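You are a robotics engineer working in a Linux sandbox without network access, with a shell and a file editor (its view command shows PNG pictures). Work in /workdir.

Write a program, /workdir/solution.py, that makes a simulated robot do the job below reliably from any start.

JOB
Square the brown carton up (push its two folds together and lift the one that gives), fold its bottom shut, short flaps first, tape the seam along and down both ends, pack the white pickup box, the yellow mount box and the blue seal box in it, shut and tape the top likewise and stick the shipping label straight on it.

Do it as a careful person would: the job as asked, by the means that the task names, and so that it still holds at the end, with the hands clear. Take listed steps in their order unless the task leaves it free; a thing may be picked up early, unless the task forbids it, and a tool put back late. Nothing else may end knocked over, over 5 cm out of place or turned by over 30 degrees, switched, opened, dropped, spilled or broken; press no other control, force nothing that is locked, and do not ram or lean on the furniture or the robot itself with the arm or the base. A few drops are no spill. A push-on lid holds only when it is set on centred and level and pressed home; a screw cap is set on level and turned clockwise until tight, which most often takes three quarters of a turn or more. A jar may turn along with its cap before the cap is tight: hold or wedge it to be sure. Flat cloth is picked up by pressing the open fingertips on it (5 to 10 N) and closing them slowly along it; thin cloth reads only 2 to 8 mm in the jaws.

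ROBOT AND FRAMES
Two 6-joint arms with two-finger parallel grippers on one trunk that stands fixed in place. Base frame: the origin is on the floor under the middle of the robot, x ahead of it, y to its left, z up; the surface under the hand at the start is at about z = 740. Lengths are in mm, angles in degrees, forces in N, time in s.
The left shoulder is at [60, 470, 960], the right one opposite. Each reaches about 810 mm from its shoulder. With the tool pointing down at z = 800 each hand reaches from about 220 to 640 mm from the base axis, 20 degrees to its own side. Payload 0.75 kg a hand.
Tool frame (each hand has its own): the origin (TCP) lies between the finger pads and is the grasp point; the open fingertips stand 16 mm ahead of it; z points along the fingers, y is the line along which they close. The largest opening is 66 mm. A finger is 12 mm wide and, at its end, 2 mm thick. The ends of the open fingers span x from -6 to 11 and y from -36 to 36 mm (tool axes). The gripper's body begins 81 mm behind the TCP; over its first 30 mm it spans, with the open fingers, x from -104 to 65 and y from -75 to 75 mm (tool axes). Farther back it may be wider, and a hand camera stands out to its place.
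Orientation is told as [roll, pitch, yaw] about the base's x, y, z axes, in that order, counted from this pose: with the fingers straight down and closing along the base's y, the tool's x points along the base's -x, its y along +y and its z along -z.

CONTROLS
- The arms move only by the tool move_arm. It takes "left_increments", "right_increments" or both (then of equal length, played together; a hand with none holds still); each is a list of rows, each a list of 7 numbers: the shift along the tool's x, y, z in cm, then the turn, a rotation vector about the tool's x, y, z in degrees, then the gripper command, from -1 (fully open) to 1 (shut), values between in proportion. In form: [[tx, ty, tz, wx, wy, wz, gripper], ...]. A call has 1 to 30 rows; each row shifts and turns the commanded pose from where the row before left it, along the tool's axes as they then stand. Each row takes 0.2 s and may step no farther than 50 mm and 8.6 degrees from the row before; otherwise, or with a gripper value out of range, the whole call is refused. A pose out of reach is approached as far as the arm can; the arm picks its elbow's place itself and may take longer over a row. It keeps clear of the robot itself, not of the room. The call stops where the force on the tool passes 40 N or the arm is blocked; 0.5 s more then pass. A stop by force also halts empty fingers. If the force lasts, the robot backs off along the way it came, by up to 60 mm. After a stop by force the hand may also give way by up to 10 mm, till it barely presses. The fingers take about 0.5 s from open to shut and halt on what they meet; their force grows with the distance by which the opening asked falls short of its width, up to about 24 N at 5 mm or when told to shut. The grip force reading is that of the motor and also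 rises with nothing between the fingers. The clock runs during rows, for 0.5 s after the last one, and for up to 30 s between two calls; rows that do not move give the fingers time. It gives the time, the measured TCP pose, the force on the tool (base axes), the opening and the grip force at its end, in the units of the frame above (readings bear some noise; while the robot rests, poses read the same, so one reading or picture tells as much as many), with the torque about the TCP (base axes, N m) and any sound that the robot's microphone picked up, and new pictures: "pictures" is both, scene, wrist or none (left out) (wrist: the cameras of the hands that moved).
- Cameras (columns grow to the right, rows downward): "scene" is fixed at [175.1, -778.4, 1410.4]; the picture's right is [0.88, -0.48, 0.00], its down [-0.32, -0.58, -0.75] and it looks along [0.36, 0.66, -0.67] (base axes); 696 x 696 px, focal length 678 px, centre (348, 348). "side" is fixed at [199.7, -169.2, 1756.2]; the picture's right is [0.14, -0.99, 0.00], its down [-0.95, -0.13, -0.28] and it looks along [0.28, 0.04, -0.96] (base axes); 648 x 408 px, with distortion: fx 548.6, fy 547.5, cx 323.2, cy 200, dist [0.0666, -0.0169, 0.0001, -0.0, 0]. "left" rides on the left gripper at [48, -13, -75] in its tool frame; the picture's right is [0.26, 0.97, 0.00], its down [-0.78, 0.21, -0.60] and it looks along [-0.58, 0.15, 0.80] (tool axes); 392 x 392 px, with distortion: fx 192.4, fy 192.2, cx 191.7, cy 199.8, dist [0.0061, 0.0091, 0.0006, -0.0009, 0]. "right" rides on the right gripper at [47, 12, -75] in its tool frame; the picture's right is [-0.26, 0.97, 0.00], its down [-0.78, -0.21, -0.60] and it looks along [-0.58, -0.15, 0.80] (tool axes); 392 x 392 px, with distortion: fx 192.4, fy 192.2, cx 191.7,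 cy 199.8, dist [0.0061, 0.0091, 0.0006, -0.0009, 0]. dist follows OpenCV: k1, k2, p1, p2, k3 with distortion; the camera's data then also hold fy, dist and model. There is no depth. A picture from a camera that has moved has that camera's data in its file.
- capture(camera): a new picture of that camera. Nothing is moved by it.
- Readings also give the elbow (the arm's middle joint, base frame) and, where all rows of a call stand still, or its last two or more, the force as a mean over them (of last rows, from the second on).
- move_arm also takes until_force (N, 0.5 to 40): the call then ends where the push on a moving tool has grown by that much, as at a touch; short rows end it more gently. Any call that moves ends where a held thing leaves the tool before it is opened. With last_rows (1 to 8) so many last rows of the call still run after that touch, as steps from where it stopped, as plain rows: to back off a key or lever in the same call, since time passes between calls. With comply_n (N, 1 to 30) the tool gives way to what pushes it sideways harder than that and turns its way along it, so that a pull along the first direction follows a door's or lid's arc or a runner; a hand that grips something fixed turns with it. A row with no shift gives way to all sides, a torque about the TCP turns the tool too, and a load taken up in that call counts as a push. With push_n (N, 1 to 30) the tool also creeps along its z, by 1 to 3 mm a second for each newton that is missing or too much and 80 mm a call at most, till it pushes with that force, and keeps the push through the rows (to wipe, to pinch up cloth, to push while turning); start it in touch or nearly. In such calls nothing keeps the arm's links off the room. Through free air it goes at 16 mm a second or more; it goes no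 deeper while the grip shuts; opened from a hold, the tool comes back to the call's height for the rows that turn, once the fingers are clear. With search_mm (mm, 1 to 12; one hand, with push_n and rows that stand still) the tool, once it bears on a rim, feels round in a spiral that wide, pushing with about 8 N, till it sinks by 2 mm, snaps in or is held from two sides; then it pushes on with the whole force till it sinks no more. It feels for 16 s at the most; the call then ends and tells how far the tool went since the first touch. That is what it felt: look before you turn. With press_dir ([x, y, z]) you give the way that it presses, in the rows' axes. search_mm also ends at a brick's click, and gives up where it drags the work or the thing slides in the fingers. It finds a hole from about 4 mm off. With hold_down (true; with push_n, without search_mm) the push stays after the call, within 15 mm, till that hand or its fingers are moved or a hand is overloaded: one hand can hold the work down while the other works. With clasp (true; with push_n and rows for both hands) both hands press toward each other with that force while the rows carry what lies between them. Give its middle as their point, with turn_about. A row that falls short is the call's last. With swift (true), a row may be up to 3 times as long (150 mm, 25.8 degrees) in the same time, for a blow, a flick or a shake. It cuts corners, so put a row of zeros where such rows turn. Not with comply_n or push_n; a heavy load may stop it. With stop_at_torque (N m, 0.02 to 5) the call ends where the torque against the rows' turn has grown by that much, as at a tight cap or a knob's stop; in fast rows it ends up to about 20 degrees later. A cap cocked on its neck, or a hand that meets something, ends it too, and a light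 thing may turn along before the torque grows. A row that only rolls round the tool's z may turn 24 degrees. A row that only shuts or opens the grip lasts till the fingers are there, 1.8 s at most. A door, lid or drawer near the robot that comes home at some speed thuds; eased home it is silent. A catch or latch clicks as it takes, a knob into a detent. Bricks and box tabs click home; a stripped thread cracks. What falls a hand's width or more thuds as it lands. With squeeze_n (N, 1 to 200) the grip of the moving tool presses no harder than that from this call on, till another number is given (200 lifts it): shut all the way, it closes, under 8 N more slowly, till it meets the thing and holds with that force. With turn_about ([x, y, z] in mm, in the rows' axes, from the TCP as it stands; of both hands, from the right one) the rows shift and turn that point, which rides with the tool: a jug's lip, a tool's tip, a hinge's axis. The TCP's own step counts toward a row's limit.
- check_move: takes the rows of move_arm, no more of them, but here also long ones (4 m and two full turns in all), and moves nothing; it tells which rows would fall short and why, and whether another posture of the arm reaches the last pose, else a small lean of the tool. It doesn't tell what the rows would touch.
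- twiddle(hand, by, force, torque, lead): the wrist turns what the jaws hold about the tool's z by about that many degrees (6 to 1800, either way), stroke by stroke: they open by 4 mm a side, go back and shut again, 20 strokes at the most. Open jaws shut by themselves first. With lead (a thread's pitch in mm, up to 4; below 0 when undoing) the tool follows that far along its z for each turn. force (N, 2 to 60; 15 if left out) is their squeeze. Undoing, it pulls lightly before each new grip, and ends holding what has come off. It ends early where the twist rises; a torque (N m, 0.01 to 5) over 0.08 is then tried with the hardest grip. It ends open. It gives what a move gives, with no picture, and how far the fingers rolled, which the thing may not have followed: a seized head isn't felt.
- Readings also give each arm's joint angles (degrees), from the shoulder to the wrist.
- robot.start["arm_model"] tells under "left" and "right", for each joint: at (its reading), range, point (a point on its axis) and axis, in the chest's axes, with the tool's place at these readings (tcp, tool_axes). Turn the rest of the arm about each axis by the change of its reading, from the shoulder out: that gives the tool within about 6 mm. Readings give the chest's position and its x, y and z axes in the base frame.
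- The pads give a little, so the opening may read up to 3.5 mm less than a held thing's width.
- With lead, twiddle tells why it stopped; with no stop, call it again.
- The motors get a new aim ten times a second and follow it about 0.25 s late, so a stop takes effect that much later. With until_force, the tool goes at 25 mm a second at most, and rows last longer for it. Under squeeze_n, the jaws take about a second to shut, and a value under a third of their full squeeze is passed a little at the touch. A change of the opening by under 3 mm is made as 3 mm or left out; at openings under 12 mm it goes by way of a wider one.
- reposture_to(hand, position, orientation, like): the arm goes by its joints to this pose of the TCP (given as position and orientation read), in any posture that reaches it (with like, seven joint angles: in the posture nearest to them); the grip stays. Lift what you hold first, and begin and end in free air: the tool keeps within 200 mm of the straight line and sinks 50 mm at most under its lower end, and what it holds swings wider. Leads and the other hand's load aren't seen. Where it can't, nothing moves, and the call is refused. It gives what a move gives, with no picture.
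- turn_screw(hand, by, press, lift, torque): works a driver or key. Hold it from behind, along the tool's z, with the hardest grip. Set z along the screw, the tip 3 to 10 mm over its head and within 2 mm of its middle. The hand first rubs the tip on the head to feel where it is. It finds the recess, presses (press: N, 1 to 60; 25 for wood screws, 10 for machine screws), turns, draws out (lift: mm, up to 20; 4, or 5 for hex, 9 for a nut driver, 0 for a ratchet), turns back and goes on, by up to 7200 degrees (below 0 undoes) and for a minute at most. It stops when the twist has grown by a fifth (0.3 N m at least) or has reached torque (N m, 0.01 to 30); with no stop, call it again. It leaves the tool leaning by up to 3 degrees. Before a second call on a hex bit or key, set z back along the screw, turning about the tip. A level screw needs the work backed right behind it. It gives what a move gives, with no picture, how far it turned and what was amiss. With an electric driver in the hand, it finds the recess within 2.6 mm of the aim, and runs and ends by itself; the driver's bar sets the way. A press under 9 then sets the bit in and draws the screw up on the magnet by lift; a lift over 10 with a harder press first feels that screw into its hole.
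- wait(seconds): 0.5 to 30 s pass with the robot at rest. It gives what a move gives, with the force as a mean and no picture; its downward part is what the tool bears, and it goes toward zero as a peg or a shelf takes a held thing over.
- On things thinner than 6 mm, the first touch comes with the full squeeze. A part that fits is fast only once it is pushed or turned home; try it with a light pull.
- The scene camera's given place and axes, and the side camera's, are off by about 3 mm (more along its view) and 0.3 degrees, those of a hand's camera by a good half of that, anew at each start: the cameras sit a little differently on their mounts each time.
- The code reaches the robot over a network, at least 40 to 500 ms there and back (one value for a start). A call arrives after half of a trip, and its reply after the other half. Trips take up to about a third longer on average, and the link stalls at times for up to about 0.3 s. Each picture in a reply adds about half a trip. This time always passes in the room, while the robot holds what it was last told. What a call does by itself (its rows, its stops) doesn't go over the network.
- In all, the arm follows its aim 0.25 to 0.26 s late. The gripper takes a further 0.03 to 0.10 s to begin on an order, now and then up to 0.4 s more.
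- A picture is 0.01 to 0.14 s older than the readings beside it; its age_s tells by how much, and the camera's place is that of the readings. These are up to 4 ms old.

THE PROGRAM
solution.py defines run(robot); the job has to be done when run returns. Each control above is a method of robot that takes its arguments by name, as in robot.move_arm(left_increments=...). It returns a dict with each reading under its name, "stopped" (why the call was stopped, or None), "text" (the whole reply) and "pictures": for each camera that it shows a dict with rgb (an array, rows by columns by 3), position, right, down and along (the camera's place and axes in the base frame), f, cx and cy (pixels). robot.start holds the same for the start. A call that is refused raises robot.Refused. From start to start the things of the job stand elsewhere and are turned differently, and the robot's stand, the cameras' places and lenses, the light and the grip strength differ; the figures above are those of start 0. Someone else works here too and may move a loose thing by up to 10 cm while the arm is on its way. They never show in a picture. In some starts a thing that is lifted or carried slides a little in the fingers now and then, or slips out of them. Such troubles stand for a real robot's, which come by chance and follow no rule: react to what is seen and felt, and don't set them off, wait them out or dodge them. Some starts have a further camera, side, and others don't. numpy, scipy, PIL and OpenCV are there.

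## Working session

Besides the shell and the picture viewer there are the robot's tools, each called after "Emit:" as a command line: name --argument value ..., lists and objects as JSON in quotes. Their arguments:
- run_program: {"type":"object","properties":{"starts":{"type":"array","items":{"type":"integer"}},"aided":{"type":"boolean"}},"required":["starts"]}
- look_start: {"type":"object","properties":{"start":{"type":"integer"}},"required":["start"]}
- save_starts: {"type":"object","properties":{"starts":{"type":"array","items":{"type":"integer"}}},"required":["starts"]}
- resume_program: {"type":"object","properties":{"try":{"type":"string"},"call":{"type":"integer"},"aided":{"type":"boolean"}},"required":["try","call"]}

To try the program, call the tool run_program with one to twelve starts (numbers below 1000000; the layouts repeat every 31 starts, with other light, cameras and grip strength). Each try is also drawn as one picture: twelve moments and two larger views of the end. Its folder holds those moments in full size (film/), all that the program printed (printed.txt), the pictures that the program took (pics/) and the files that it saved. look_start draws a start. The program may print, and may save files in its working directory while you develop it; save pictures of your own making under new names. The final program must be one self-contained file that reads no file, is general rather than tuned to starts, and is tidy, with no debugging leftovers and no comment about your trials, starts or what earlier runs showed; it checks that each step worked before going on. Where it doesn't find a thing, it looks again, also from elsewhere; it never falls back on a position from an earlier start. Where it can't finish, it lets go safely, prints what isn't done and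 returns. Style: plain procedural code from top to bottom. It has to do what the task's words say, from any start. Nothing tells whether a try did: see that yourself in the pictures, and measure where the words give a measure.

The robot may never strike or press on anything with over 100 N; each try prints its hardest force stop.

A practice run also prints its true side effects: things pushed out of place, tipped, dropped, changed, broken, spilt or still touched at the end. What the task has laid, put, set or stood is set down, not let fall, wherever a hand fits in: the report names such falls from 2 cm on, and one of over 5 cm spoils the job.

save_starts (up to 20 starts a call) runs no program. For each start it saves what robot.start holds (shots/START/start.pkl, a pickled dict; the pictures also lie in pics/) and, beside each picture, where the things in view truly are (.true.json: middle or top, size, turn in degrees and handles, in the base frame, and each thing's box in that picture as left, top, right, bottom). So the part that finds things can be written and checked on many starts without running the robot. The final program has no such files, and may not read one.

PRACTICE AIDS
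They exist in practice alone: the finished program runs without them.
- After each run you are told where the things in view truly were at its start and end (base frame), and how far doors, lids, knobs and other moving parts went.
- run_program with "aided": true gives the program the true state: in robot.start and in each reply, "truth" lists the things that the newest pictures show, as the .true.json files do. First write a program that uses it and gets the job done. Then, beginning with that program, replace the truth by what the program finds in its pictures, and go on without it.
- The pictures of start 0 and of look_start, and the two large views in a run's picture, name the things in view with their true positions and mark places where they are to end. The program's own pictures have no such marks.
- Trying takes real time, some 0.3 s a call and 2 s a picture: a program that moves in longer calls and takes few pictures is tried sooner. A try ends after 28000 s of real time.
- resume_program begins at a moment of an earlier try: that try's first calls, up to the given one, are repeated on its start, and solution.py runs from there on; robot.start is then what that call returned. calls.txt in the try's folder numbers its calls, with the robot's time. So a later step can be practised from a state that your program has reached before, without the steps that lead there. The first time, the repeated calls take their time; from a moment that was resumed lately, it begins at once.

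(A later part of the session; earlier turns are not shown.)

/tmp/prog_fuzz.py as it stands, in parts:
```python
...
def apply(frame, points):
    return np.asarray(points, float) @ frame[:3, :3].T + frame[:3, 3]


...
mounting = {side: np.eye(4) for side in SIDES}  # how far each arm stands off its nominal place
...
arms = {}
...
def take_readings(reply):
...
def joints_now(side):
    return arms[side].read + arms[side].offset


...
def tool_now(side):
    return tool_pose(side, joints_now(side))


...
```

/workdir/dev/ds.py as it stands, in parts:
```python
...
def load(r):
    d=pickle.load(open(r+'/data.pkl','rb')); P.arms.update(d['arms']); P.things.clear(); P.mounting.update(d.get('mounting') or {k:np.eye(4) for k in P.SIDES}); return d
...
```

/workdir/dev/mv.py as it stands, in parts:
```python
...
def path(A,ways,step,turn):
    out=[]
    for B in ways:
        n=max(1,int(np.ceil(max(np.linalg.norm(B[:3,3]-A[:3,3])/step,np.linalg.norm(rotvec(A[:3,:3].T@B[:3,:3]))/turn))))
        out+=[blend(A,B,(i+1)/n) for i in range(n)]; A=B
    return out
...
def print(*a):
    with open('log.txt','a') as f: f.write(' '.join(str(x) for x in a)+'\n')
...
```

```bash
cd /workdir; cp bak/final_103.py solution.py; W=130 dev/l 105 'stroke|brown carton \[|SAY|STOP|GAVE|ERROR'; wc -l /tmp/f2.txt; grep -vE 'ok [0-9]+s$' /tmp/f2.txt | cut -c1-420
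```

```text
== 105_start16
175 358 brown carton [503 -142 -77 3] 1.23 true [501 -146 -78] z746 sk2 
175 358 stroke [503 -142 -77] [415 -105 -77] [right] 0
199 400 brown carton [424 -104 -75 2] 1.24 true [422 -107 -75] z746 sk2 
199 400 stroke [424 -104 -75] [415 -105 -82] [left right] 0
226 458 brown carton [422 -104 -75 2] 1.24 true [419 -106 -76] z746 sk2 
226 458 stroke [422 -104 -75] [415 -105 -83] [left right] 0
252 515 brown carton [421 -104 -76 2] 1.24 true [418 -107 -77] z746 sk2 
252 515 stroke [421 -104 -76] [415 -105 -83] [left right] 0
279 572 brown carton [418 -105 -79 2] 1.24 true [415 -107 -79] z746 sk2 
279 572 stroke [418 -105 -79] [415 -105 -90] [left right] 0
306 630 brown carton [421 -107 -83 3] 1.24 true [418 -110 -84] z746 sk2 
306 630 stroke [421 -107 -83] [415 -105 -90] [left right] 0
332 686 brown carton [418 -106 -85 3] 1.24 true [416 -109 -85] z746 sk2 
332 686 stroke [418 -106 -85] [415 -105 -90] [left right] 0
359 744 brown carton [419 -107 -87 3] 1.24 true [417 -110 -87] z746 sk2 
397 830 brown carton [417 -91 -87 40] 1.21 true [415 -92 -88] z792 sk39 
426 908 brown carton [416 -43 -87 80] 1.15 true [414 -45 -88] z818 sk80 
== 105_start254
147 244 brown carton [485 -184 -105 2] 1.24 true [490 -184 -105] z746 sk2 
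147 244 stroke [485 -184 -105] [425 -90 -105] [right] 0
172 280 brown carton [435 -102 -108 3] 1.23 true [440 -102 -108] z746 sk2 
172 280 stroke [435 -102 -108] [425 -90 -108] [right] 0
193 311 brown carton [432 -92 -108 3] 1.24 true [438 -93 -108] z746 sk2 
193 311 stroke [432 -92 -108] [425 -90 -99] [left right] 0
220 360 brown carton [429 -89 -102 3] 1.23 true [433 -90 -102] z746 sk2 
220 360 stroke [429 -89 -102] [425 -90 -90] [left right] 0
247 410 brown carton [428 -88 -91 3] 1.23 true [432 -89 -90] z746 sk2 
286 485 brown carton [421 -90 -91 40] 1.22 true [424 -88 -90] z792 sk40 
315 553 brown carton [423 -45 -90 80] 1.16 true [426 -45 -90] z818 sk79 
== 105_start261
164 349 brown carton [427 -172 -61 3] 1.23 true [431 -167 -60] z746 sk2 
164 349 stroke [427 -172 -61] [415 -60 -61] [right] 0
190 396 brown carton [414 -61 -62 2] 1.23 true [417 -56 -61] z746 sk2 
190 396 stroke [414 -61 -62] [415 -60 -90] [left right] 0
218 455 brown carton [417 -60 -89 3] 1.23 true [419 -54 -88] z746 sk2 
257 540 brown carton [415 -88 -89 40] 1.18 true [417 -81 -88] z792 sk40 
285 618 brown carton [417 -41 -88 81] 1.15 true [417 -35 -87] z818 sk81 
== 105_start264
177 315 brown carton [502 -142 -77 3] 1.23 true [501 -146 -78] z746 sk2 
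177 315 stroke [502 -142 -77] [435 -105 -77] [right] 0
201 354 brown carton [442 -104 -77 2] 1.24 true [440 -107 -77] z746 sk2 
201 354 stroke [442 -104 -77] [435 -105 -90] [left right] -40
229 405 brown carton [440 -104 -85 3] 1.23 true [439 -108 -85] z746 sk2 
229 405 stroke [440 -104 -85] [435 -105 -90] [left right] -40
256 455 brown carton [440 -104 -86 3] 1.23 true [439 -108 -86] z746 sk2 
294 530 brown carton [442 -87 -85 38] 1.18 true [440 -90 -86] z790 sk38 
323 601 brown carton [439 -37 -85 79] 1.11 true [437 -40 -86] z817 sk80 
== 105_start265
173 332 brown carton [446 -132 -65 3] 1.24 true [453 -132 -65] z746 sk2 
173 332 stroke [446 -132 -65] [430 -75 -65] [right] 0
197 372 brown carton [433 -77 -66 3] 1.24 true [440 -76 -65] z746 sk2 
197 372 stroke [433 -77 -66] [430 -75 -90] [left right] 0
225 426 brown carton [434 -76 -86 4] 1.24 true [442 -76 -86] z746 sk2 
263 506 brown carton [432 -92 -89 40] 1.21 true [437 -90 -88] z792 sk40 
292 579 brown carton [431 -46 -89 81] 1.13 true [437 -46 -89] z818 sk81 
== 105_start269
146 269 brown carton [384 -219 -179 2] 1.24 true [374 -219 -179] z746 sk2 
146 269 stroke [384 -219 -179] [415 -30 -179] [right] 0
174 308 brown carton [407 -36 -194 2] 1.24 true [397 -36 166] z746 sk2 
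174 308 stroke [407 -36 -194] [415 -30 -159] [left right] 0
203 361 brown carton [414 -30 -159 2] 1.24 true [405 -30 -159] z746 sk2 
203 361 stroke [414 -30 -159] [415 -30 -124] [left right] 0
233 413 brown carton [417 -31 -126 1] 1.24 true [407 -30 -126] z746 sk2 
233 413 stroke [417 -31 -126] [415 -30 -91] [left right] 0
263 467 brown carton [414 -34 -93 2] 1.24 true [403 -34 -92] z746 sk2 
302 540 brown carton [405 -89 -91 40] 1.21 true [396 -88 -91] z792 sk40 
331 610 brown carton [409 -40 -90 80] 1.12 true [400 -41 -91] z818 sk80 
== 105_start271
151 307 brown carton [445 -74 -112 3] 1.24 true [444 -74 -112] z746 sk2 
151 307 stroke [445 -74 -112] [415 -105 -90] [left right] 0
179 363 brown carton [419 -102 -91 3] 1.24 true [419 -101 -91] z746 sk2 
216 445 brown carton [420 -87 -92 40] 1.22 true [420 -84 -91] z792 sk39 
247 522 brown carton [423 -39 -92 80] 1.15 true [422 -38 -92] z818 sk80 
== 105_start273
183 328 brown carton [410 -238 -72 3] 1.24 true [415 -238 -71] z746 sk2 
183 328 stroke [410 -238 -72] [405 -90 -72] [right] 0
209 366 brown carton [404 -92 -73 2] 1.24 true [409 -91 -72] z746 sk2 
209 366 stroke [404 -92 -73] [405 -90 -90] [left right] 0
236 416 brown carton [408 -89 -92 3] 1.23 true [413 -89 -91] z746 sk2 
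275 493 brown carton [408 -89 -91 40] 1.21 true [412 -87 -90] z792 sk40 
304 563 brown carton [411 -41 -91 81] 1.16 true [414 -41 -91] z818 sk80 
45 /tmp/f2.txt
34 L3 FAIL make room 7s the left hand cannot reach [614. 317. 818.].['carry', 'pick', 'go', 'move', 'orders_for'] [('slip', 'tape gun', array([25.,  6.]))]
39 L8 ok 35s the right hand cannot reach [389.  -7. 785.].['pack_boxes', 'pack', 'move', 'orders_for'] [('shove', 'shut and tape its bottom', array([-24.,  76., -10.])), ('moved', 'white box', array([-57.,  41.])), ('moved', 'yellow box', array([-84., -45.]))]
```

```bash
cd /workdir/dev; cat > /tmp/d.py <<'E'
import sys; sys.path.insert(0,'/workdir/dev')
from h import *
run,a,b=sys.argv[1],int(sys.argv[2]),int(sys.argv[3])
d=pickle.load(open(f'/workdir/runs/{run}/data.pkl','rb')); P.mounting.update(d['mounting']); P.arms.update(d['arms'])
np.set_printoptions(precision=1)
for c,n,tag,r,sent in d['log']:
    if a<=c<=b and n=='move_arm':
        P.take_readings(r); o=[]
        for s in P.SIDES:
            P.arms[s].sent=sent[s]; T=P.tool_now(s); tips=P.apply(T,[(3.5,-33,16),(3.5,33,16)])
            o+=[tips.mean(0)[:2],tips[:,2]-740,np.round(r[s+'_force'][2],1),np.round(P.joints_now(s)[1:3])]
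        print(c,*o)
E
python3 /tmp/d.py 105_start16 203 215; echo; python3 /tmp/d.py 105_start16 282 296; echo;  python3 /tmp/d.py 105_start273 212 226; for r in 090_start16 098_start233 ; do W=100 ./l $r 'drag|brown carton \[.* [23]\]' | head -14; done
```

```text
203 [356.6 445.9] [415.6 413.8] 5.4 [-15.  85.] [ 352.6 -445.6] [419.8 421.4] 0.9 [-15.  85.]
205 [354.3 446. ] [415.4 413.6] 3.3 [-15.  85.] [ 404.9 -202.7] [59.3 59.3] 3.7 [30. 97.]
207 [376.4 179.9] [185.8 185.4] -0.4 [15. 94.] [ 404.9 -202.8] [41. 41.] 4.0 [32. 98.]
208 [393.6  -6.7] [25.9 26. ] 1.5 [62. 41.] [ 404.1 -203.2] [28. 28.] 4.7 [33. 98.]
209 [394.9 -10.5] [25.7 25. ] 2.5 [63. 41.] [ 407.2 -203.6] [22.3 22.4] 2.9 [34. 98.]
210 [392.5  -7.7] [22.5 22.6] 3.3 [63. 41.] [ 406.5 -204.6] [21.8 21.7] -2.7 [34. 98.]
211 [390.8  -5.6] [10.4 10.5] 9.1 [63. 43.] [ 404.  -206.4] [11.8 11.7] 6.6 [35. 98.]
212 [395.1  -6.4] [10.3 10.3] 6.9 [64. 41.] [ 390.2 -205.2] [12.3 12. ] -0.8 [ 34. 101.]
213 [395.2  -6.5] [10.3 10.3] 7.1 [64. 40.] [ 386.8 -204.6] [11.6 11.7] 0.1 [ 33. 102.]
214 [395.3  -6.5] [10.3 10.3] 6.8 [64. 40.] [ 386.3 -204.3] [11.8 11.7] -0.2 [ 33. 102.]
215 [395.3  -6.6] [10.3 10.1] 2.9 [64. 41.] [ 385.1 -205. ] [11.9 11.8] -3.6 [ 33. 102.]

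283 [356.5 448.4] [415.3 413.6] 5.2 [-15.  85.] [ 353.3 -445.2] [419.3 420.7] -1.5 [-15.  85.]
285 [354.4 447.6] [415.6 413.8] 4.6 [-15.  85.] [ 404.7 -205. ] [60.2 60.3] 3.4 [29. 98.]
287 [372.4 179.3] [184.6 184.1] -0.6 [15. 94.] [ 403.2 -205.2] [40.3 40.3] 4.7 [31. 99.]
288 [384.7  -9.6] [26.1 25.8] 2.4 [61. 44.] [ 402.9 -205.2] [27.7 27.7] 4.9 [33. 99.]
289 [384.5  -9.1] [23.4 23.5] 1.7 [61. 44.] [ 402.6 -205.5] [23.3 23.3] 3.0 [34. 99.]
290 [382.3  -6.7] [10.5 10.9] 10.3 [62. 45.] [ 403.3 -204.9] [12.6 12.6] 3.5 [35. 99.]
291 [389.4  -8.7] [10.4 10.6] 8.3 [64. 41.] [ 395.7 -207.1] [11.9 11.7] -1.3 [ 34. 100.]
292 [395.   -9.3] [10.5 10.3] 6.6 [65. 39.] [ 385.7 -204.2] [12.1 11.8] -0.1 [ 33. 102.]
293 [395.7  -8.7] [10.5 10.3] 6.7 [65. 39.] [ 381.6 -201.7] [12.  11.7] 0.9 [ 33. 102.]
294 [395.9  -8.6] [10.6 10.2] 4.6 [65. 39.] [ 377.3 -196.7] [12.  11.8] -2.0 [ 33. 103.]
295 [398.7  -6. ] [10.3  9.8] 4.1 [65. 39.] [ 374.  -194.4] [12.  11.8] -3.8 [ 33. 103.]
296 [396.3  -5.1] [51.6 51.7] -6.9 [62. 36.] [ 373.3 -196.5] [60.5 60.1] -5.9 [ 27. 102.]

213 [354.2 446.2] [416.6 415.7] 5.8 [-15.  85.] [ 351.7 -449.7] [422.9 424.7] 0.2 [-15.  85.]
215 [353.3 448.5] [415.9 415. ] 6.4 [-15.  85.] [ 393.8 -192.3] [57.8 57.8] 3.1 [30. 97.]
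217 [359.6 182.7] [179.1 179. ] -1.2 [13. 97.] [ 395.6 -191.7] [36.9 36.8] 3.0 [33. 97.]
218 [366.4   1.4] [23.1 22.9] 1.7 [56. 53.] [ 395.5 -192.1] [23.5 23.3] 4.4 [35. 97.]
219 [364.8   1.4] [22.8 22.9] 0.2 [56. 53.] [ 395.5 -192.1] [23.4 23.2] 4.3 [35. 97.]
220 [363.7   2.6] [12.1 12.3] 13.6 [57. 54.] [ 395.5 -192.2] [13.9 13.7] 19.3 [36. 98.]
221 [372.    2.1] [12.3 12.2] 9.7 [58. 51.] [ 389.6 -194.4] [13.9 13.9] 10.3 [ 35. 100.]
222 [393.2   8.3] [12.5 12.1] 7.8 [60. 48.] [ 375.1 -188.9] [13.9 14. ] 8.9 [ 34. 102.]
223 [395.5   9.2] [12.4 12. ] 6.5 [60. 47.] [ 372.3 -187.2] [14.3 14.4] 10.1 [ 33. 102.]
224 [400.8  13.2] [12.3 11.9] 5.6 [60. 47.] [ 363.1 -180. ] [14.2 14.4] 8.5 [ 33. 103.]
225 [401.   13.2] [14.2 14. ] 1.5 [60. 47.] [ 365.1 -178.2] [15.1 15.2] 2.2 [ 33. 102.]
226 [399.8  14.9] [55.2 55.3] -5.8 [57. 45.] [ 365.3 -178.8] [59.5 59.3] -6.8 [ 28. 101.]
== 090_start16
173 346 brown carton [503 -143 -77 3] 1.23 true [501 -146 -78] z746 sk2 
174 346 >> drag
199 390 brown carton [428 -105 -77 2] 1.24 true [425 -108 -77] z746 sk2 
200 390 >> drag
222 428 brown carton [421 -104 -77 2] 1.24 true [418 -107 -77] z746 sk2 
223 428 >> drag
249 485 brown carton [420 -105 -78 2] 1.23 true [417 -107 -78] z746 sk2 
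250 485 >> drag
276 541 brown carton [419 -105 -79 2] 1.24 true [416 -108 -79] z746 sk2 
277 541 >> drag
303 598 brown carton [419 -106 -80 2] 1.24 true [416 -108 -80] z746 sk2 
304 598 >> drag
332 656 brown carton [418 -105 -84 3] 1.24 true [416 -108 -85] z746 sk2 
== 098_start233
174 359 brown carton [502 -141 -77 3] 1.23 true [501 -146 -78] z746 sk2 
175 359 >> drag
200 404 brown carton [427 -107 -77 2] 1.24 true [425 -111 -77] z746 sk2 
201 404 >> drag
223 443 brown carton [421 -106 -76 2] 1.24 true [419 -110 -77] z746 sk2 
224 443 >> drag
251 502 brown carton [420 -107 -77 2] 1.23 true [419 -111 -78] z746 sk2 
252 502 >> drag
279 560 brown carton [418 -105 -79 2] 1.24 true [416 -109 -80] z746 sk2 
280 560 >> drag
307 618 brown carton [418 -106 -81 2] 1.23 true [416 -110 -81] z746 sk2 
308 618 >> drag
```

```bash
cd /workdir; ls; grep -vE 'ok [0-9]+s$' /tmp/f2.txt | cut -c1-420; wc -l /tmp/f2.txt; pgrep -af fuzz.py
```

```text
bak
data
dev
pics
runs
shots
solution.py
start0
34 L3 FAIL make room 7s the left hand cannot reach [614. 317. 818.].['carry', 'pick', 'go', 'move', 'orders_for'] [('slip', 'tape gun', array([25.,  6.]))]
39 L8 ok 35s the right hand cannot reach [389.  -7. 785.].['pack_boxes', 'pack', 'move', 'orders_for'] [('shove', 'shut and tape its bottom', array([-24.,  76., -10.])), ('moved', 'white box', array([-57.,  41.])), ('moved', 'yellow box', array([-84., -45.]))]
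47 /tmp/f2.txt
```

```bash
cd /workdir/dev; ls p; grep -n "def pressing_flat" -A140 prog.py | head -260
```

```text
0_geometry.py
1_0motion.py
1a_shapes.py
2_vision.py
3_survey.py
4_handling.py
5_erect.py
6_flaps.py
7_tape.py
8_pack.py
9_run.py
1460:def pressing_flat(place, sides, lead, aside):
1461-    """Open fingertips on the flat carton, off its middle by `aside`; they are side by side after `lead` more turn."""
1462-    frame, spacing = on_table(*place) @ pose(aside * X, rz(lead)), 98 * (len(sides) - 1)
1463-    tools = {side: leaning((SIGN[side] * spacing, -spacing / 4, 3.4 * CARD), 0, 90 + 20 * SIGN[side]) for side in sides}
1464-    return {side: eased(side, frame @ tool) for side, tool in tools.items()}
1465-
1466-
1467-def drag(start, end, sides, lead, aside):
1468-    """Slides the flat carton over the table under the pressing fingertips."""
1469-    stage = pressing_flat(start, sides, lead, aside)
1470-    jaws(sides, OPEN)
1471-    bring({side: over(side, tool, 45) for side, tool in stage.items()})
1472-    go(raised(stage, 12), step=12)
1473-    lags = {side: (tool_aimed(side)[:3, 3] - tool_now(side)[:3, 3]) * (1, 1, 0) for side in sides}
1474-    count = int(max(norm((end - start)[:2]) / 25, abs(end[2] - start[2]) / 10)) + 1
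1475-    for share in (0, *shares(count), 1, 1):
1476-        stage = pressing_flat(start + (end - start) * share, sides, lead, aside)
1477-        move({side: pushing(side, shifted(stage[side], lags[side]), -5.5 * Z) for side in sides}, step=9)
1478-        for side in sides:
1479-            lag = lags[side] + 0.7 * (apply(stage[side], TIP) - apply(tool_now(side), TIP)) * (1, 1, 0)
1480-            lags[side] = lag / max(1, norm(lag) / 45)
1481-    move({side: pushing(side, tool_now(side), -4 * Z) for side in sides}, step=12)
1482-    move({side: over(side, tool_now(side), 50) for side in sides}, step=15)
1483-    set_carton(end)
1484-
1485-
1486-def next_drag(start, goal):
1487-    """The stroke that takes the flat carton nearest to its goal, of those that have room.
1488-
1489-    Only both hands together can turn it, so it is turned as soon as they reach it, or else brought nearer to them.
1490-    """
1491-    solids, edges, choice = obstacles([CARTON, "table", "stand"]), wire(FLAT_SHAPE[::3] + FLAT_SHAPE[1::3], 40), []
1492-    turn = np.clip(goal[2] - start[2], -35, 35)
1493-    for along, sideways, turning, sides in product((1, 0.5, 0), (1, 0.5, 0), (1, 0.5, 0), (SIDES, [RIGHT], [LEFT])):
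1494-        end = start + np.array([along, sideways, 0]) * (goal - start) + (0, 0, turning * turn)
1495-        if (len(sides) == 2 or not turning) and norm((end - start) * (1, 1, 4)) > 8:
1496-            askew = abs(turn) > 5 and not turning
1497-            choice.append((norm((goal - end) * (1, 1, 4)) + 20 * (len(sides) == 1) + 100 * askew, end, sides))
1498-    strokes = list(product((0, -1, 1), sorted(choice, key=lambda entry: entry[0])))
1499-    for off_centre, (_, end, sides) in strokes + [(0, (0, start + (-20, 50, 0), [RIGHT]))]:
1500-        places, lead = np.linspace(start, end, 4), ACROSS - (start[2] + end[2]) / 2
1501-        aside = off_centre * (40 if len(sides) == 2 else 90)
1502-        stages = [pressing_flat(place, sides, lead, aside) for place in places]
1503-        if (max(abs(tool[2, 2] + 1) for stage in stages for tool in stage.values()) < 1 - cos(12)
1504-                and min(gap(apply(on_table(*place), edges), solids) for place in places[1:]) > 3
1505-                and room_for(stages, [CARTON, "table"]) > 10):
1506-            return end, sides, lead, aside
1507-    raise Trouble("the flat carton cannot be slid into place")
1508-
1509-
1510-def slide_into_place():
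1511-    for _ in range(9):
1512-        measure_carton()
1513-        start = place_of(things[CARTON].frame)
1514-        start[2] = ACROSS + wrap(start[2] - ACROSS)
1515-        if (np.abs(world.flat_place - start) < (12, 15, 5)).all():
1516-            return
1517-        drag(start, *next_drag(start, world.flat_place))
1518-    raise Trouble("the flat carton does not follow the fingers")
1519-
1520-
1521-def left_fold(place, skew):
1522-    """The frame on the table under the fold at the left end of the front wall."""
1523-    return on_table(*place) @ pose(-(LONG + SHORT * cos(skew)) / 2 * X)
1524-
1525-
1526-def at_left_fold(fold, x, z):
1527-    return fold @ leaning((x - 3, 0, z), 50, 0, 90, at=TIP - 2 * Y)
1528-
1529-
1530-def at_right_fold(fold, x, z):
1531-    return fold @ leaning((x + 8.5, -world.dodge, z), 46, 180 - world.dodge, at=TIP_EDGE)
1532-
1533-
1534-def push_folds_together(force):
1535-    """Squeezes the flat carton between its folds, lifts the right one and swings it up, sliding it to the middle."""
1536-    fold, width = left_fold(place_of(things[CARTON].frame), FLAT), LONG + SHORT
1537-    slide, floor = np.clip(fold[1, 3] - 85, 0, 120), dict.fromkeys(SIDES, 0)
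1538-
1539-    def apart_by(out, z):
1540-        return {LEFT: at_left_fold(fold, -out, z), RIGHT: at_right_fold(fold, width + out, z)}
1541-
1542-    def squeeze(x, z, push, press=0, slid=0):
1543-        """Gives the distance between the fingertips that this leads to."""
1544-        left = at_left_fold(fold, slid, floor[LEFT] + 5 * (slid > 0))
1545-        right = at_right_fold(fold, x + slid, floor[RIGHT] + z)
1546-        move({LEFT: pushing(LEFT, left, push * fold[:3, 0] + (2 * fold[:3, 0] if slid > 0 else -2.5 * Z)),
1547-              RIGHT: pushing(RIGHT, right, -push * fold[:3, 0] - press * Z)}, step=6)
1548-        tips = [apply(inverse(fold) @ tool_now(side), TIP) for side in SIDES]
1549-        note("squeeze", push, *tips)
1550-        return norm(tips[1] - tips[0])
1551-
1552-    def swing_up(skew, push):
1553-        return squeeze(LONG + SHORT * cos(skew), SHORT * sin(skew) - 8, push, slid=slide * max(skew - 45, 0) / 52)
1554-
1555-    jaws(SIDES, 0)
1556-    bring(apart_by(15, 70))
1557-    go(apart_by(10, 12))
1558-    stage = apart_by(7, 0)
1559-    move({side: pushing(side, stage[side], -6 * Z) for side in SIDES}, step=4)
1560-    floor = {side: tool_now(side)[2, 3] - stage[side][2, 3] for side in SIDES}
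1561-    note("floor", *floor.values())
1562-    for push in (force, force + 3):
1563-        for out, part in ((7, 0), (0, 0.25), (0, 0.6), (0, 1)):
1564-            span = squeeze(width + 2 * out, 0, part * push, 2.5, -out)
1565-        squeeze(width, 5, push)
1566-        squeeze(width, 15, push)
1567-        for skew, part in ((14, 0.75), (22, 0.5), (32, 0.3)):
1568-            given = span - swing_up(skew, part * push)
1569-        if given > 5:
1570-            break
1571-        squeeze(width, 10, 8)
1572-    if 5 < given < 24:
1573-        for skew, push in ((45, 4), (48, 4), (60, 3), (75, 2), (88, 2), (97, 2)):
1574-            swing_up(skew, push)
1575-        away = (15, 150), (45, 165), (60, 200)
1576-        move(*({RIGHT: at_right_fold(fold, slide + LONG + out, z)} for out, z in away), step=6)
1577-        things[CARTON].skew = 38.0
1578-        set_carton(place_of(fold @ pose((slide + (LONG + SHORT * cos(38)) / 2) * X)))
1579-    else:
1580-        move({side: tool_now(side) for side in SIDES}, step=6)
1581-        withdraw([RIGHT], 70 * Z + 20 * fold[:3, 0])
1582-    withdraw([LEFT], 22 * Z - 20 * fold[:3, 0])
1583-    withdraw([LEFT], 95 * Z - 50 * fold[:3, 0])
1584-
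1585-
1586-def overbend():
1587-    """Swings the walls well past square, so that they spring back to square."""
1588-    carton = things[CARTON]
1589-    fold, start = left_fold(place_of(carton.frame), carton.skew), min(carton.skew, 85)
1590-
1591-    def fork(skew, tilt=18, inward=58, lift=0, push=0, press=0):
1592-        corner = np.array([LONG + 6 + SHORT * cos(skew) - inward, 0, 2 * CARD + SHORT * sin(skew) + lift])
1593-        tool = fold @ leaning(corner, tilt, 180, 90, at=np.array([0, OPEN / 2 + 1, TIP[2]]))
1594-        return {RIGHT: pushing(RIGHT, eased(RIGHT, tool), -push * fold[:3, 0] - press * Z)}
1595-
1596-    jaws([LEFT], 0)
1597-    jaws([RIGHT], OPEN)
1598-    bring({LEFT: at_left_fold(fold, -35, 40), **fork(start, 32, 35, 60)})
1599-    go({LEFT: at_left_fold(fold, -12, 10)})
1600-    move({LEFT: pushing(LEFT, at_left_fold(fold, -4, 2), 2 * fold[:3, 0])}, step=5)
```

```bash
cd /workdir/dev; cat p/1_0motion.py | sed -n 1,330p
```

```text
# ---------------------------------------------------------------- moving the arms

TABLE = 740.0
FIXTURES = {"stand": cuboid((-420, -700, 735), (178, 700, 835)),
            "table": cuboid((-500, -1500, 640), (1500, 1500, TABLE))}
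REST = np.array([5.0, -15, 85, 0, 100, 5])

# What is known of the arms and of the things on the table; run() fills these in.
world = SimpleNamespace(robot=None)
arms = {}
things = {}


def say(text):
    print(text, flush=True)


def take_readings(reply):
    for side, arm in arms.items():
        if side + "_position" in reply:
            turn = Rotation.from_euler("xyz", reply[side + "_orientation"], degrees=True).as_matrix()
            coarse = np.delete(reply[side + "_joint angles"], 2)
            fine = joints_for(side, mounting[side] @ pose(reply[side + "_position"], turn @ DOWN), coarse)
            arm.read = fine if fine is not None and np.abs(fine - coarse).max() < 1.5 else coarse
            arm.opening = reply[side + "_opening"]
    return reply


def ask(control, **arguments):
    try:
        return take_readings(getattr(world.robot, control)(**arguments))
    except world.robot.Refused as why:
        raise Trouble(str(why)) from None


def check_grips():
    """Fingers that have shut on nothing have lost what they held; it lies about where the hand is."""
    for side, arm in arms.items():
        if arm.opening < arm.least:
            name = arm.held
            if name:
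                things[name].frame = on_table(*place_of(tool_now(side) @ arm.hold))
            arm.held, arm.load, arm.least = None, None, -1
            raise Dropped(f"the {name or 'flap'} slipped out of the {side} hand")


def joints_now(side):
    return arms[side].read + arms[side].offset


def joints_aimed(side):
    return arms[side].sent + arms[side].offset


def tool_now(side):
    return tool_pose(side, joints_now(side))


def tool_aimed(side):
    return tool_pose(side, joints_aimed(side))


def posture_for(side, tool, later=()):
    """The posture for a pose, with the wrist turned so that the later poses keep the joints off their limits."""
    def room(joints):
        least = margin(joints)
        for pose_ahead in later:
            joints = joints_for(side, eased(side, pose_ahead, 2), joints)
            least = min(least, margin(joints))
        return min(least, 25)

    joints = joints_for(side, tool)
    if joints is not None:
        joints = max(joints, wrap(joints * (1, 1, 1, 1, -1, 1) + (0, 0, 0, 180, 0, 180)), key=room)
    if margin(joints) < 0:
        raise Trouble(f"the {side} hand cannot reach {np.round(tool[:3, 3])}")
    return joints


def order_for(side, joints):
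    """The pose to tell the robot for these readings of the joints."""
    return inverse(mounting[side]) @ tool_pose(side, joints)


def orders_for(side, poses):
    """What to tell the robot so that the hand goes through the poses, despite its sag and the joints' friction."""
    arm, orders = arms[side], []
    joints, way = arm.sent, arm.way
    for goal in poses:
        before, joints = joints, joints_for(side, eased(side, goal, 2, 15), joints + arm.offset)
        if joints is None or margin(joints - arm.offset) < -1.5:
            raise Trouble(f"the {side} hand cannot reach {np.round(goal[:3, 3])}")
        tool, points, spindles = chain(side, joints)
        torques = HAND_WEIGHT * (np.cross(spindles, apply(tool, -100 * Z) - points) @ Z)
        if arm.held == GUN:
            torques += GUN_WEIGHT * (np.cross(spindles, apply(tool @ arm.hold, GUN_MIDDLE) - points) @ Z)
        joints = np.clip(joints - arm.offset, *(LIMITS + (0.2, -0.2)).T)
        way = np.clip(way + (joints - before) / 0.2, -1, 1)
        orders.append(order_for(side, joints + np.degrees(torques / 1000 / STIFFNESS) + way * FRICTION))
    return orders, joints, way


def apart(a, b, step, turn):
    return max(norm(b[:3, 3] - a[:3, 3]) / step, norm(rotation_vector(a[:3, :3].T @ b[:3, :3])) / turn)


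def divided(stages, step, turn):
    """The stages from the second on, with as many between them as keeps the steps and turns this small."""
    return [{side: blend(a[side], b[side], share) for side in a} for a, b in zip(stages, stages[1:])
            for share in shares(int(max(apart(a[side], b[side], step, turn) for side in a)) + 1)]


def rows_for(side, orders):
    steps = [inverse(a[side]) @ b[side] for a, b in zip(orders, orders[1:])]
    return [[*(step[:3, 3] / 10).tolist(), *rotation_vector(step[:3, :3]).tolist(), 1 - 2 * arms[side].jaws / OPEN]
            for step in steps]


def move(*stages, step=30, turn=7, pause=0, **options):
    """Moves through the stages, each a pose for one hand or both, and gives what was heard on the way."""
    sides, heard, done, shortfalls = list(stages[0]), "", 0, 0
    path = divided([{side: tool_aimed(side) for side in sides}, *stages], step, turn) + [stages[-1]] * pause
    plans = {side: orders_for(side, [stage[side] for stage in path]) for side in sides}
    orders = [{side: arms[side].told for side in sides}]
    orders += divided(orders + [{side: plans[side][0][k] for side in sides} for k in range(len(path))], 49, 8.4)
    while done < len(orders) - 1:
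        part = orders[done:done + 31]
        reply = ask("move_arm", **{side + "_increments": rows_for(side, part) for side in sides}, **options)
        heard += str(reply.get("heard") or "")
        short = [int(re.search(r"\d+", text)[0]) for key, text in reply.items() if "out of reach" in key]
        shortfalls += bool(short)
        if reply["stopped"] or shortfalls > 4:
            stand_still(sides)
            check_grips()
            # Card that only lay between open fingers also counts as a held thing when it leaves them.
            if "held thing" not in (reply["stopped"] or ""):
                raise Trouble(reply["stopped"] or "a hand cannot follow its way")
            rest_of_path = path[min(nearest(path, tool_now) + 1, len(path) - 1):]
            return heard + move(*rest_of_path, step=step + 1, turn=turn + 0.1, **options)
        if short:
            done += min(short) + nearest(part[min(short):], lambda side: order_for(side, arms[side].read))
            done = min(done + 1, len(orders) - 1)
            note("short", short, done, len(orders))
            for side in sides:
                restate(side, [order[side] for order in orders[:done + 1]])
        else:
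            done += len(part) - 1
    for side in sides:
        arm = arms[side]
        arm.told, arm.way = orders[-1][side], plans[side][2]
        arm.sent = joints_for(side, tool_pose(side, plans[side][1]), arm.read)
    check_grips()
    return heard


def nearest(stages, pose_of):
    return int(np.argmin([sum(apart(pose_of(side), stage[side], 10, 3) for side in stage) for stage in stages]))


def stand_still(sides):
    """After a stop, the robot aims at where the hands are."""
    for side in sides:
        arm = arms[side]
        arm.sent, arm.told, arm.way = arm.read.copy(), order_for(side, arm.read), np.zeros(6)


def restate(side, orders=None):
    """Tells the robot the hand's aim outright: the last of the orders, in the posture that they lead to.

    Steps that are added up let the aim wander, and can lose their way where the wrist is straight.
    """
    arm = arms[side]
    joints = arm.sent
    for order in orders or [arm.told]:
        joints = joints_for(side, eased(side, mounting[side] @ order, 1), joints)
    turn = Rotation.from_matrix(order[:3, :3] @ DOWN).as_euler("xyz", degrees=True)
    try:
        ask("reposture_to", hand=side, position=order[:3, 3].tolist(), orientation=turn.tolist(),
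            like=np.insert(joints, 2, 0).tolist())
    except Trouble:
        ask("wait", seconds=0.5)


def settle(goals, within=1.5, tries=2):
    """Takes out the sag and the friction by which the soft arms fall short of their aim."""
    for _ in range(tries):
        better = {}
        for side, goal in goals.items():
            joints = joints_for(side, goal, joints_now(side))
            if norm(goal[:3, 3] - tool_now(side)[:3, 3]) > within and joints is not None:
                better[side] = tool_pose(side, joints_aimed(side) + joints - joints_now(side))
        if better:
            move(better)


def near(goals, within):
    return all(norm(apply(goal, TIP) - apply(tool_now(side), TIP)) < within for side, goal in goals.items())


def go(*stages, **options):
    move(*stages, **options)
    settle(stages[-1])


def pushing(side, tool, force, at=TIP):
    """The aim that makes the soft arm push with this force at the hand's point `at` when it stands at `tool`."""
    tool = eased(side, tool, 6, 15)
    joints = joints_for(side, tool, joints_aimed(side))
    if joints is None:
        raise Trouble(f"the {side} hand cannot reach {np.round(tool[:3, 3])}")
    _, points, spindles = chain(side, joints)
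    torques = np.cross(spindles, apply(tool, at) - points) @ force / 1000
    return tool_pose(side, joints + np.degrees(torques / STIFFNESS))


def jaws(sides, opening, squeeze=200):
    for side in sides:
        arms[side].jaws, arms[side].least = float(np.clip(opening, 0, OPEN)), -1
    move({side: tool_aimed(side) for side in sides}, pause=2, squeeze_n=squeeze)


def grip(sides, width, squeeze=200):
    """Shuts the fingers, and tells whether they hold something about that wide."""
    jaws(sides, 0, squeeze)
    held = all(0.72 * width < arms[side].opening + 1.5 < width + 6 for side in sides)
    for side in sides if held else ():
        arms[side].least = max(arms[side].opening - 8, 0.8)
    return held


def raised(goals, height):
    return {side: shifted(goal, height * Z) for side, goal in goals.items()}


def withdraw(sides, shift):
    move({side: eased(side, shifted(tool_aimed(side), shift), 2) for side in sides})


def obstacles(but=()):
    known = [solid for name, thing in things.items() if name not in but and thing.frame is not None
             for solid in placed(thing.frame, thing.solids)]
    return known + world.doubtful + [solid for name, solid in FIXTURES.items() if name not in but]


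def arm_points(side, joints):
    """Points of the hand with its load, and points along the middle of the arm's links."""
    tool, points, _ = chain(side, joints)
    hand = hand_points(max(arms[side].opening, arms[side].jaws))
    if arms[side].load is not None:
        hand = np.vstack([hand, arms[side].load])
    return apply(tool, hand), np.vstack([np.linspace(points[2], points[3], 12), np.linspace(points[1], points[2], 8)])


def clearance(side, postures, solids, other=None):
    """The least room that the arm has in these postures, from the solids and from the other arm."""
    hand, links = (np.vstack(part) for part in zip(*(arm_points(side, joints) for joints in postures)))
    far_hand, far_links = map(cKDTree, arm_points(OTHER[side], joints_now(OTHER[side]) if other is None else other))
    room = [gap(hand, solids), gap(links, solids) - 30]
    for tree, points, thickness in ((far_hand, hand, 0), (far_hand, links, 30),
                                    (far_links, hand, 30), (far_links, links, 60)):
        room.append(tree.query(points, distance_upper_bound=thickness + 60)[0].min() - thickness)
    return min(room)


def between(a, b):
    return [a + (b - a) * share for share in shares(int(np.abs(b - a).max() / 4.5) + 1)]


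def room_for(stages, but=()):
    """The least room that the arms have in the stages, from their joints' limits and from everything known."""
    solids, least = obstacles(but), 999
    for stage in stages:
        postures = {side: joints_for(side, tool) for side, tool in stage.items()}
        least = min(least, *(4 * (margin(joints) - 3) for joints in postures.values()))
        if least < 0:
            break
        least = min(least, *(clearance(side, [joints], solids, postures.get(OTHER[side], REST))
                             for side, joints in postures.items()))
    return least


def travel(side, goal, want=25):
    """Takes a hand to a pose, or to a posture, by a way that keeps clear of everything known."""
    start, end = joints_aimed(side), goal if goal.ndim == 1 else posture_for(side, goal)
    solids = obstacles()
    ends = [(tool_pose(side, joints), clearance(side, [joints], solids) - 2) for joints in (start, end)]
    if ends[1][1] < 0:
        raise Trouble(f"the {side} hand has no room where it is to go")
    least = min(5, *(room for _, room in ends)) - 1

    def retreats(joints):
        tool = tool_pose(side, joints)
        back = unit((SHOULDER[side] - tool[:3, 3]) * (1, 1, 0))
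        shifts = (60 * Z, 140 * Z, 90 * (back + Z), 200 * back + 130 * Z, 100 * back + 240 * Z, -70 * tool[:3, 2])
        vias = [joints_for(side, eased(side, shifted(tool, shift)), joints) for shift in shifts]
        return [[]] + [[via] for via in vias if margin(via) > 6]

    def grade(a, b):
        """From 0 for the least room that will do to 1 for all that is wanted, which is less near the way's ends."""
        groups = {}
        for joints in between(a, b):
            close = [room for tool, room in ends if apart(tool_pose(side, joints), tool, 70, 25) < 1]
            groups.setdefault(min([want, *close]), []).append(joints)
        return min((clearance(side, group, solids) - least) / (wanted - least) for wanted, group in groups.items())

    routes = [[start, *a, *middle, *b, end] for a in retreats(start) for b in retreats(end) for middle in ([], [REST])]
    grades, best, most = {}, None, 0
    for route in sorted(routes, key=lambda r: np.abs(np.diff(r, axis=0)).max(1).sum()):
        room = 1
        for a, b in zip(route, route[1:]):
            if room > most:
                key = a.tobytes() + b.tobytes()
                if key not in grades:
                    grades[key] = grade(a, b)
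                room = min(room, grades[key])
        if room > most:
            best, most = route, room
    if best is None:
        raise Trouble(f"the {side} hand finds no free way")
    note("way", most, least)
    postures = [joints for a, b in zip(best, best[1:]) for joints in between(a, b)]
    move(*({side: tool_pose(side, joints)} for joints in postures), step=46, turn=8.2)
    restate(side)


def rest(*sides):
    for side in sides:
        if np.abs(joints_aimed(side) - REST).max() > 8:
            travel(side, REST)
```

```bash
cd /workdir/dev; cat full.py; ls ../runs | tail -8; ls ../runs/105* | head -30; cat l
```

```text
import sys; sys.path.insert(0,'/workdir/dev')
from h import *
@guard
def run(robot):
    D['scene']={P.CARTON,'held','packed','peeled','laid','tape'}
    P.wake(robot); steps(0); scene('end')
105_start16
105_start254
105_start261
105_start264
105_start265
105_start269
105_start271
105_start273
../runs/105_start16:
calls.txt
ck0.pkl
ck112.pkl
ck121.pkl
ck136.pkl
ck142.pkl
ck159.pkl
ck175.pkl
ck199.pkl
ck226.pkl
ck252.pkl
ck279.pkl
ck306.pkl
ck332.pkl
ck359.pkl
ck397.pkl
ck97.pkl
data.pkl
film
film.png
log.txt
pics
printed.txt
s0427_end.jpg
solution.py

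../runs/105_start254:
calls.txt
ck0.pkl
#!/bin/bash
# l RUN[_startN] [grep pattern] [tail]
for d in /workdir/runs/$1*; do echo "== $(basename $d)"; grep -E "${2:-.}" $d/log.txt | cut -c1-${W:-170} | tail -${3:-60}; done
```

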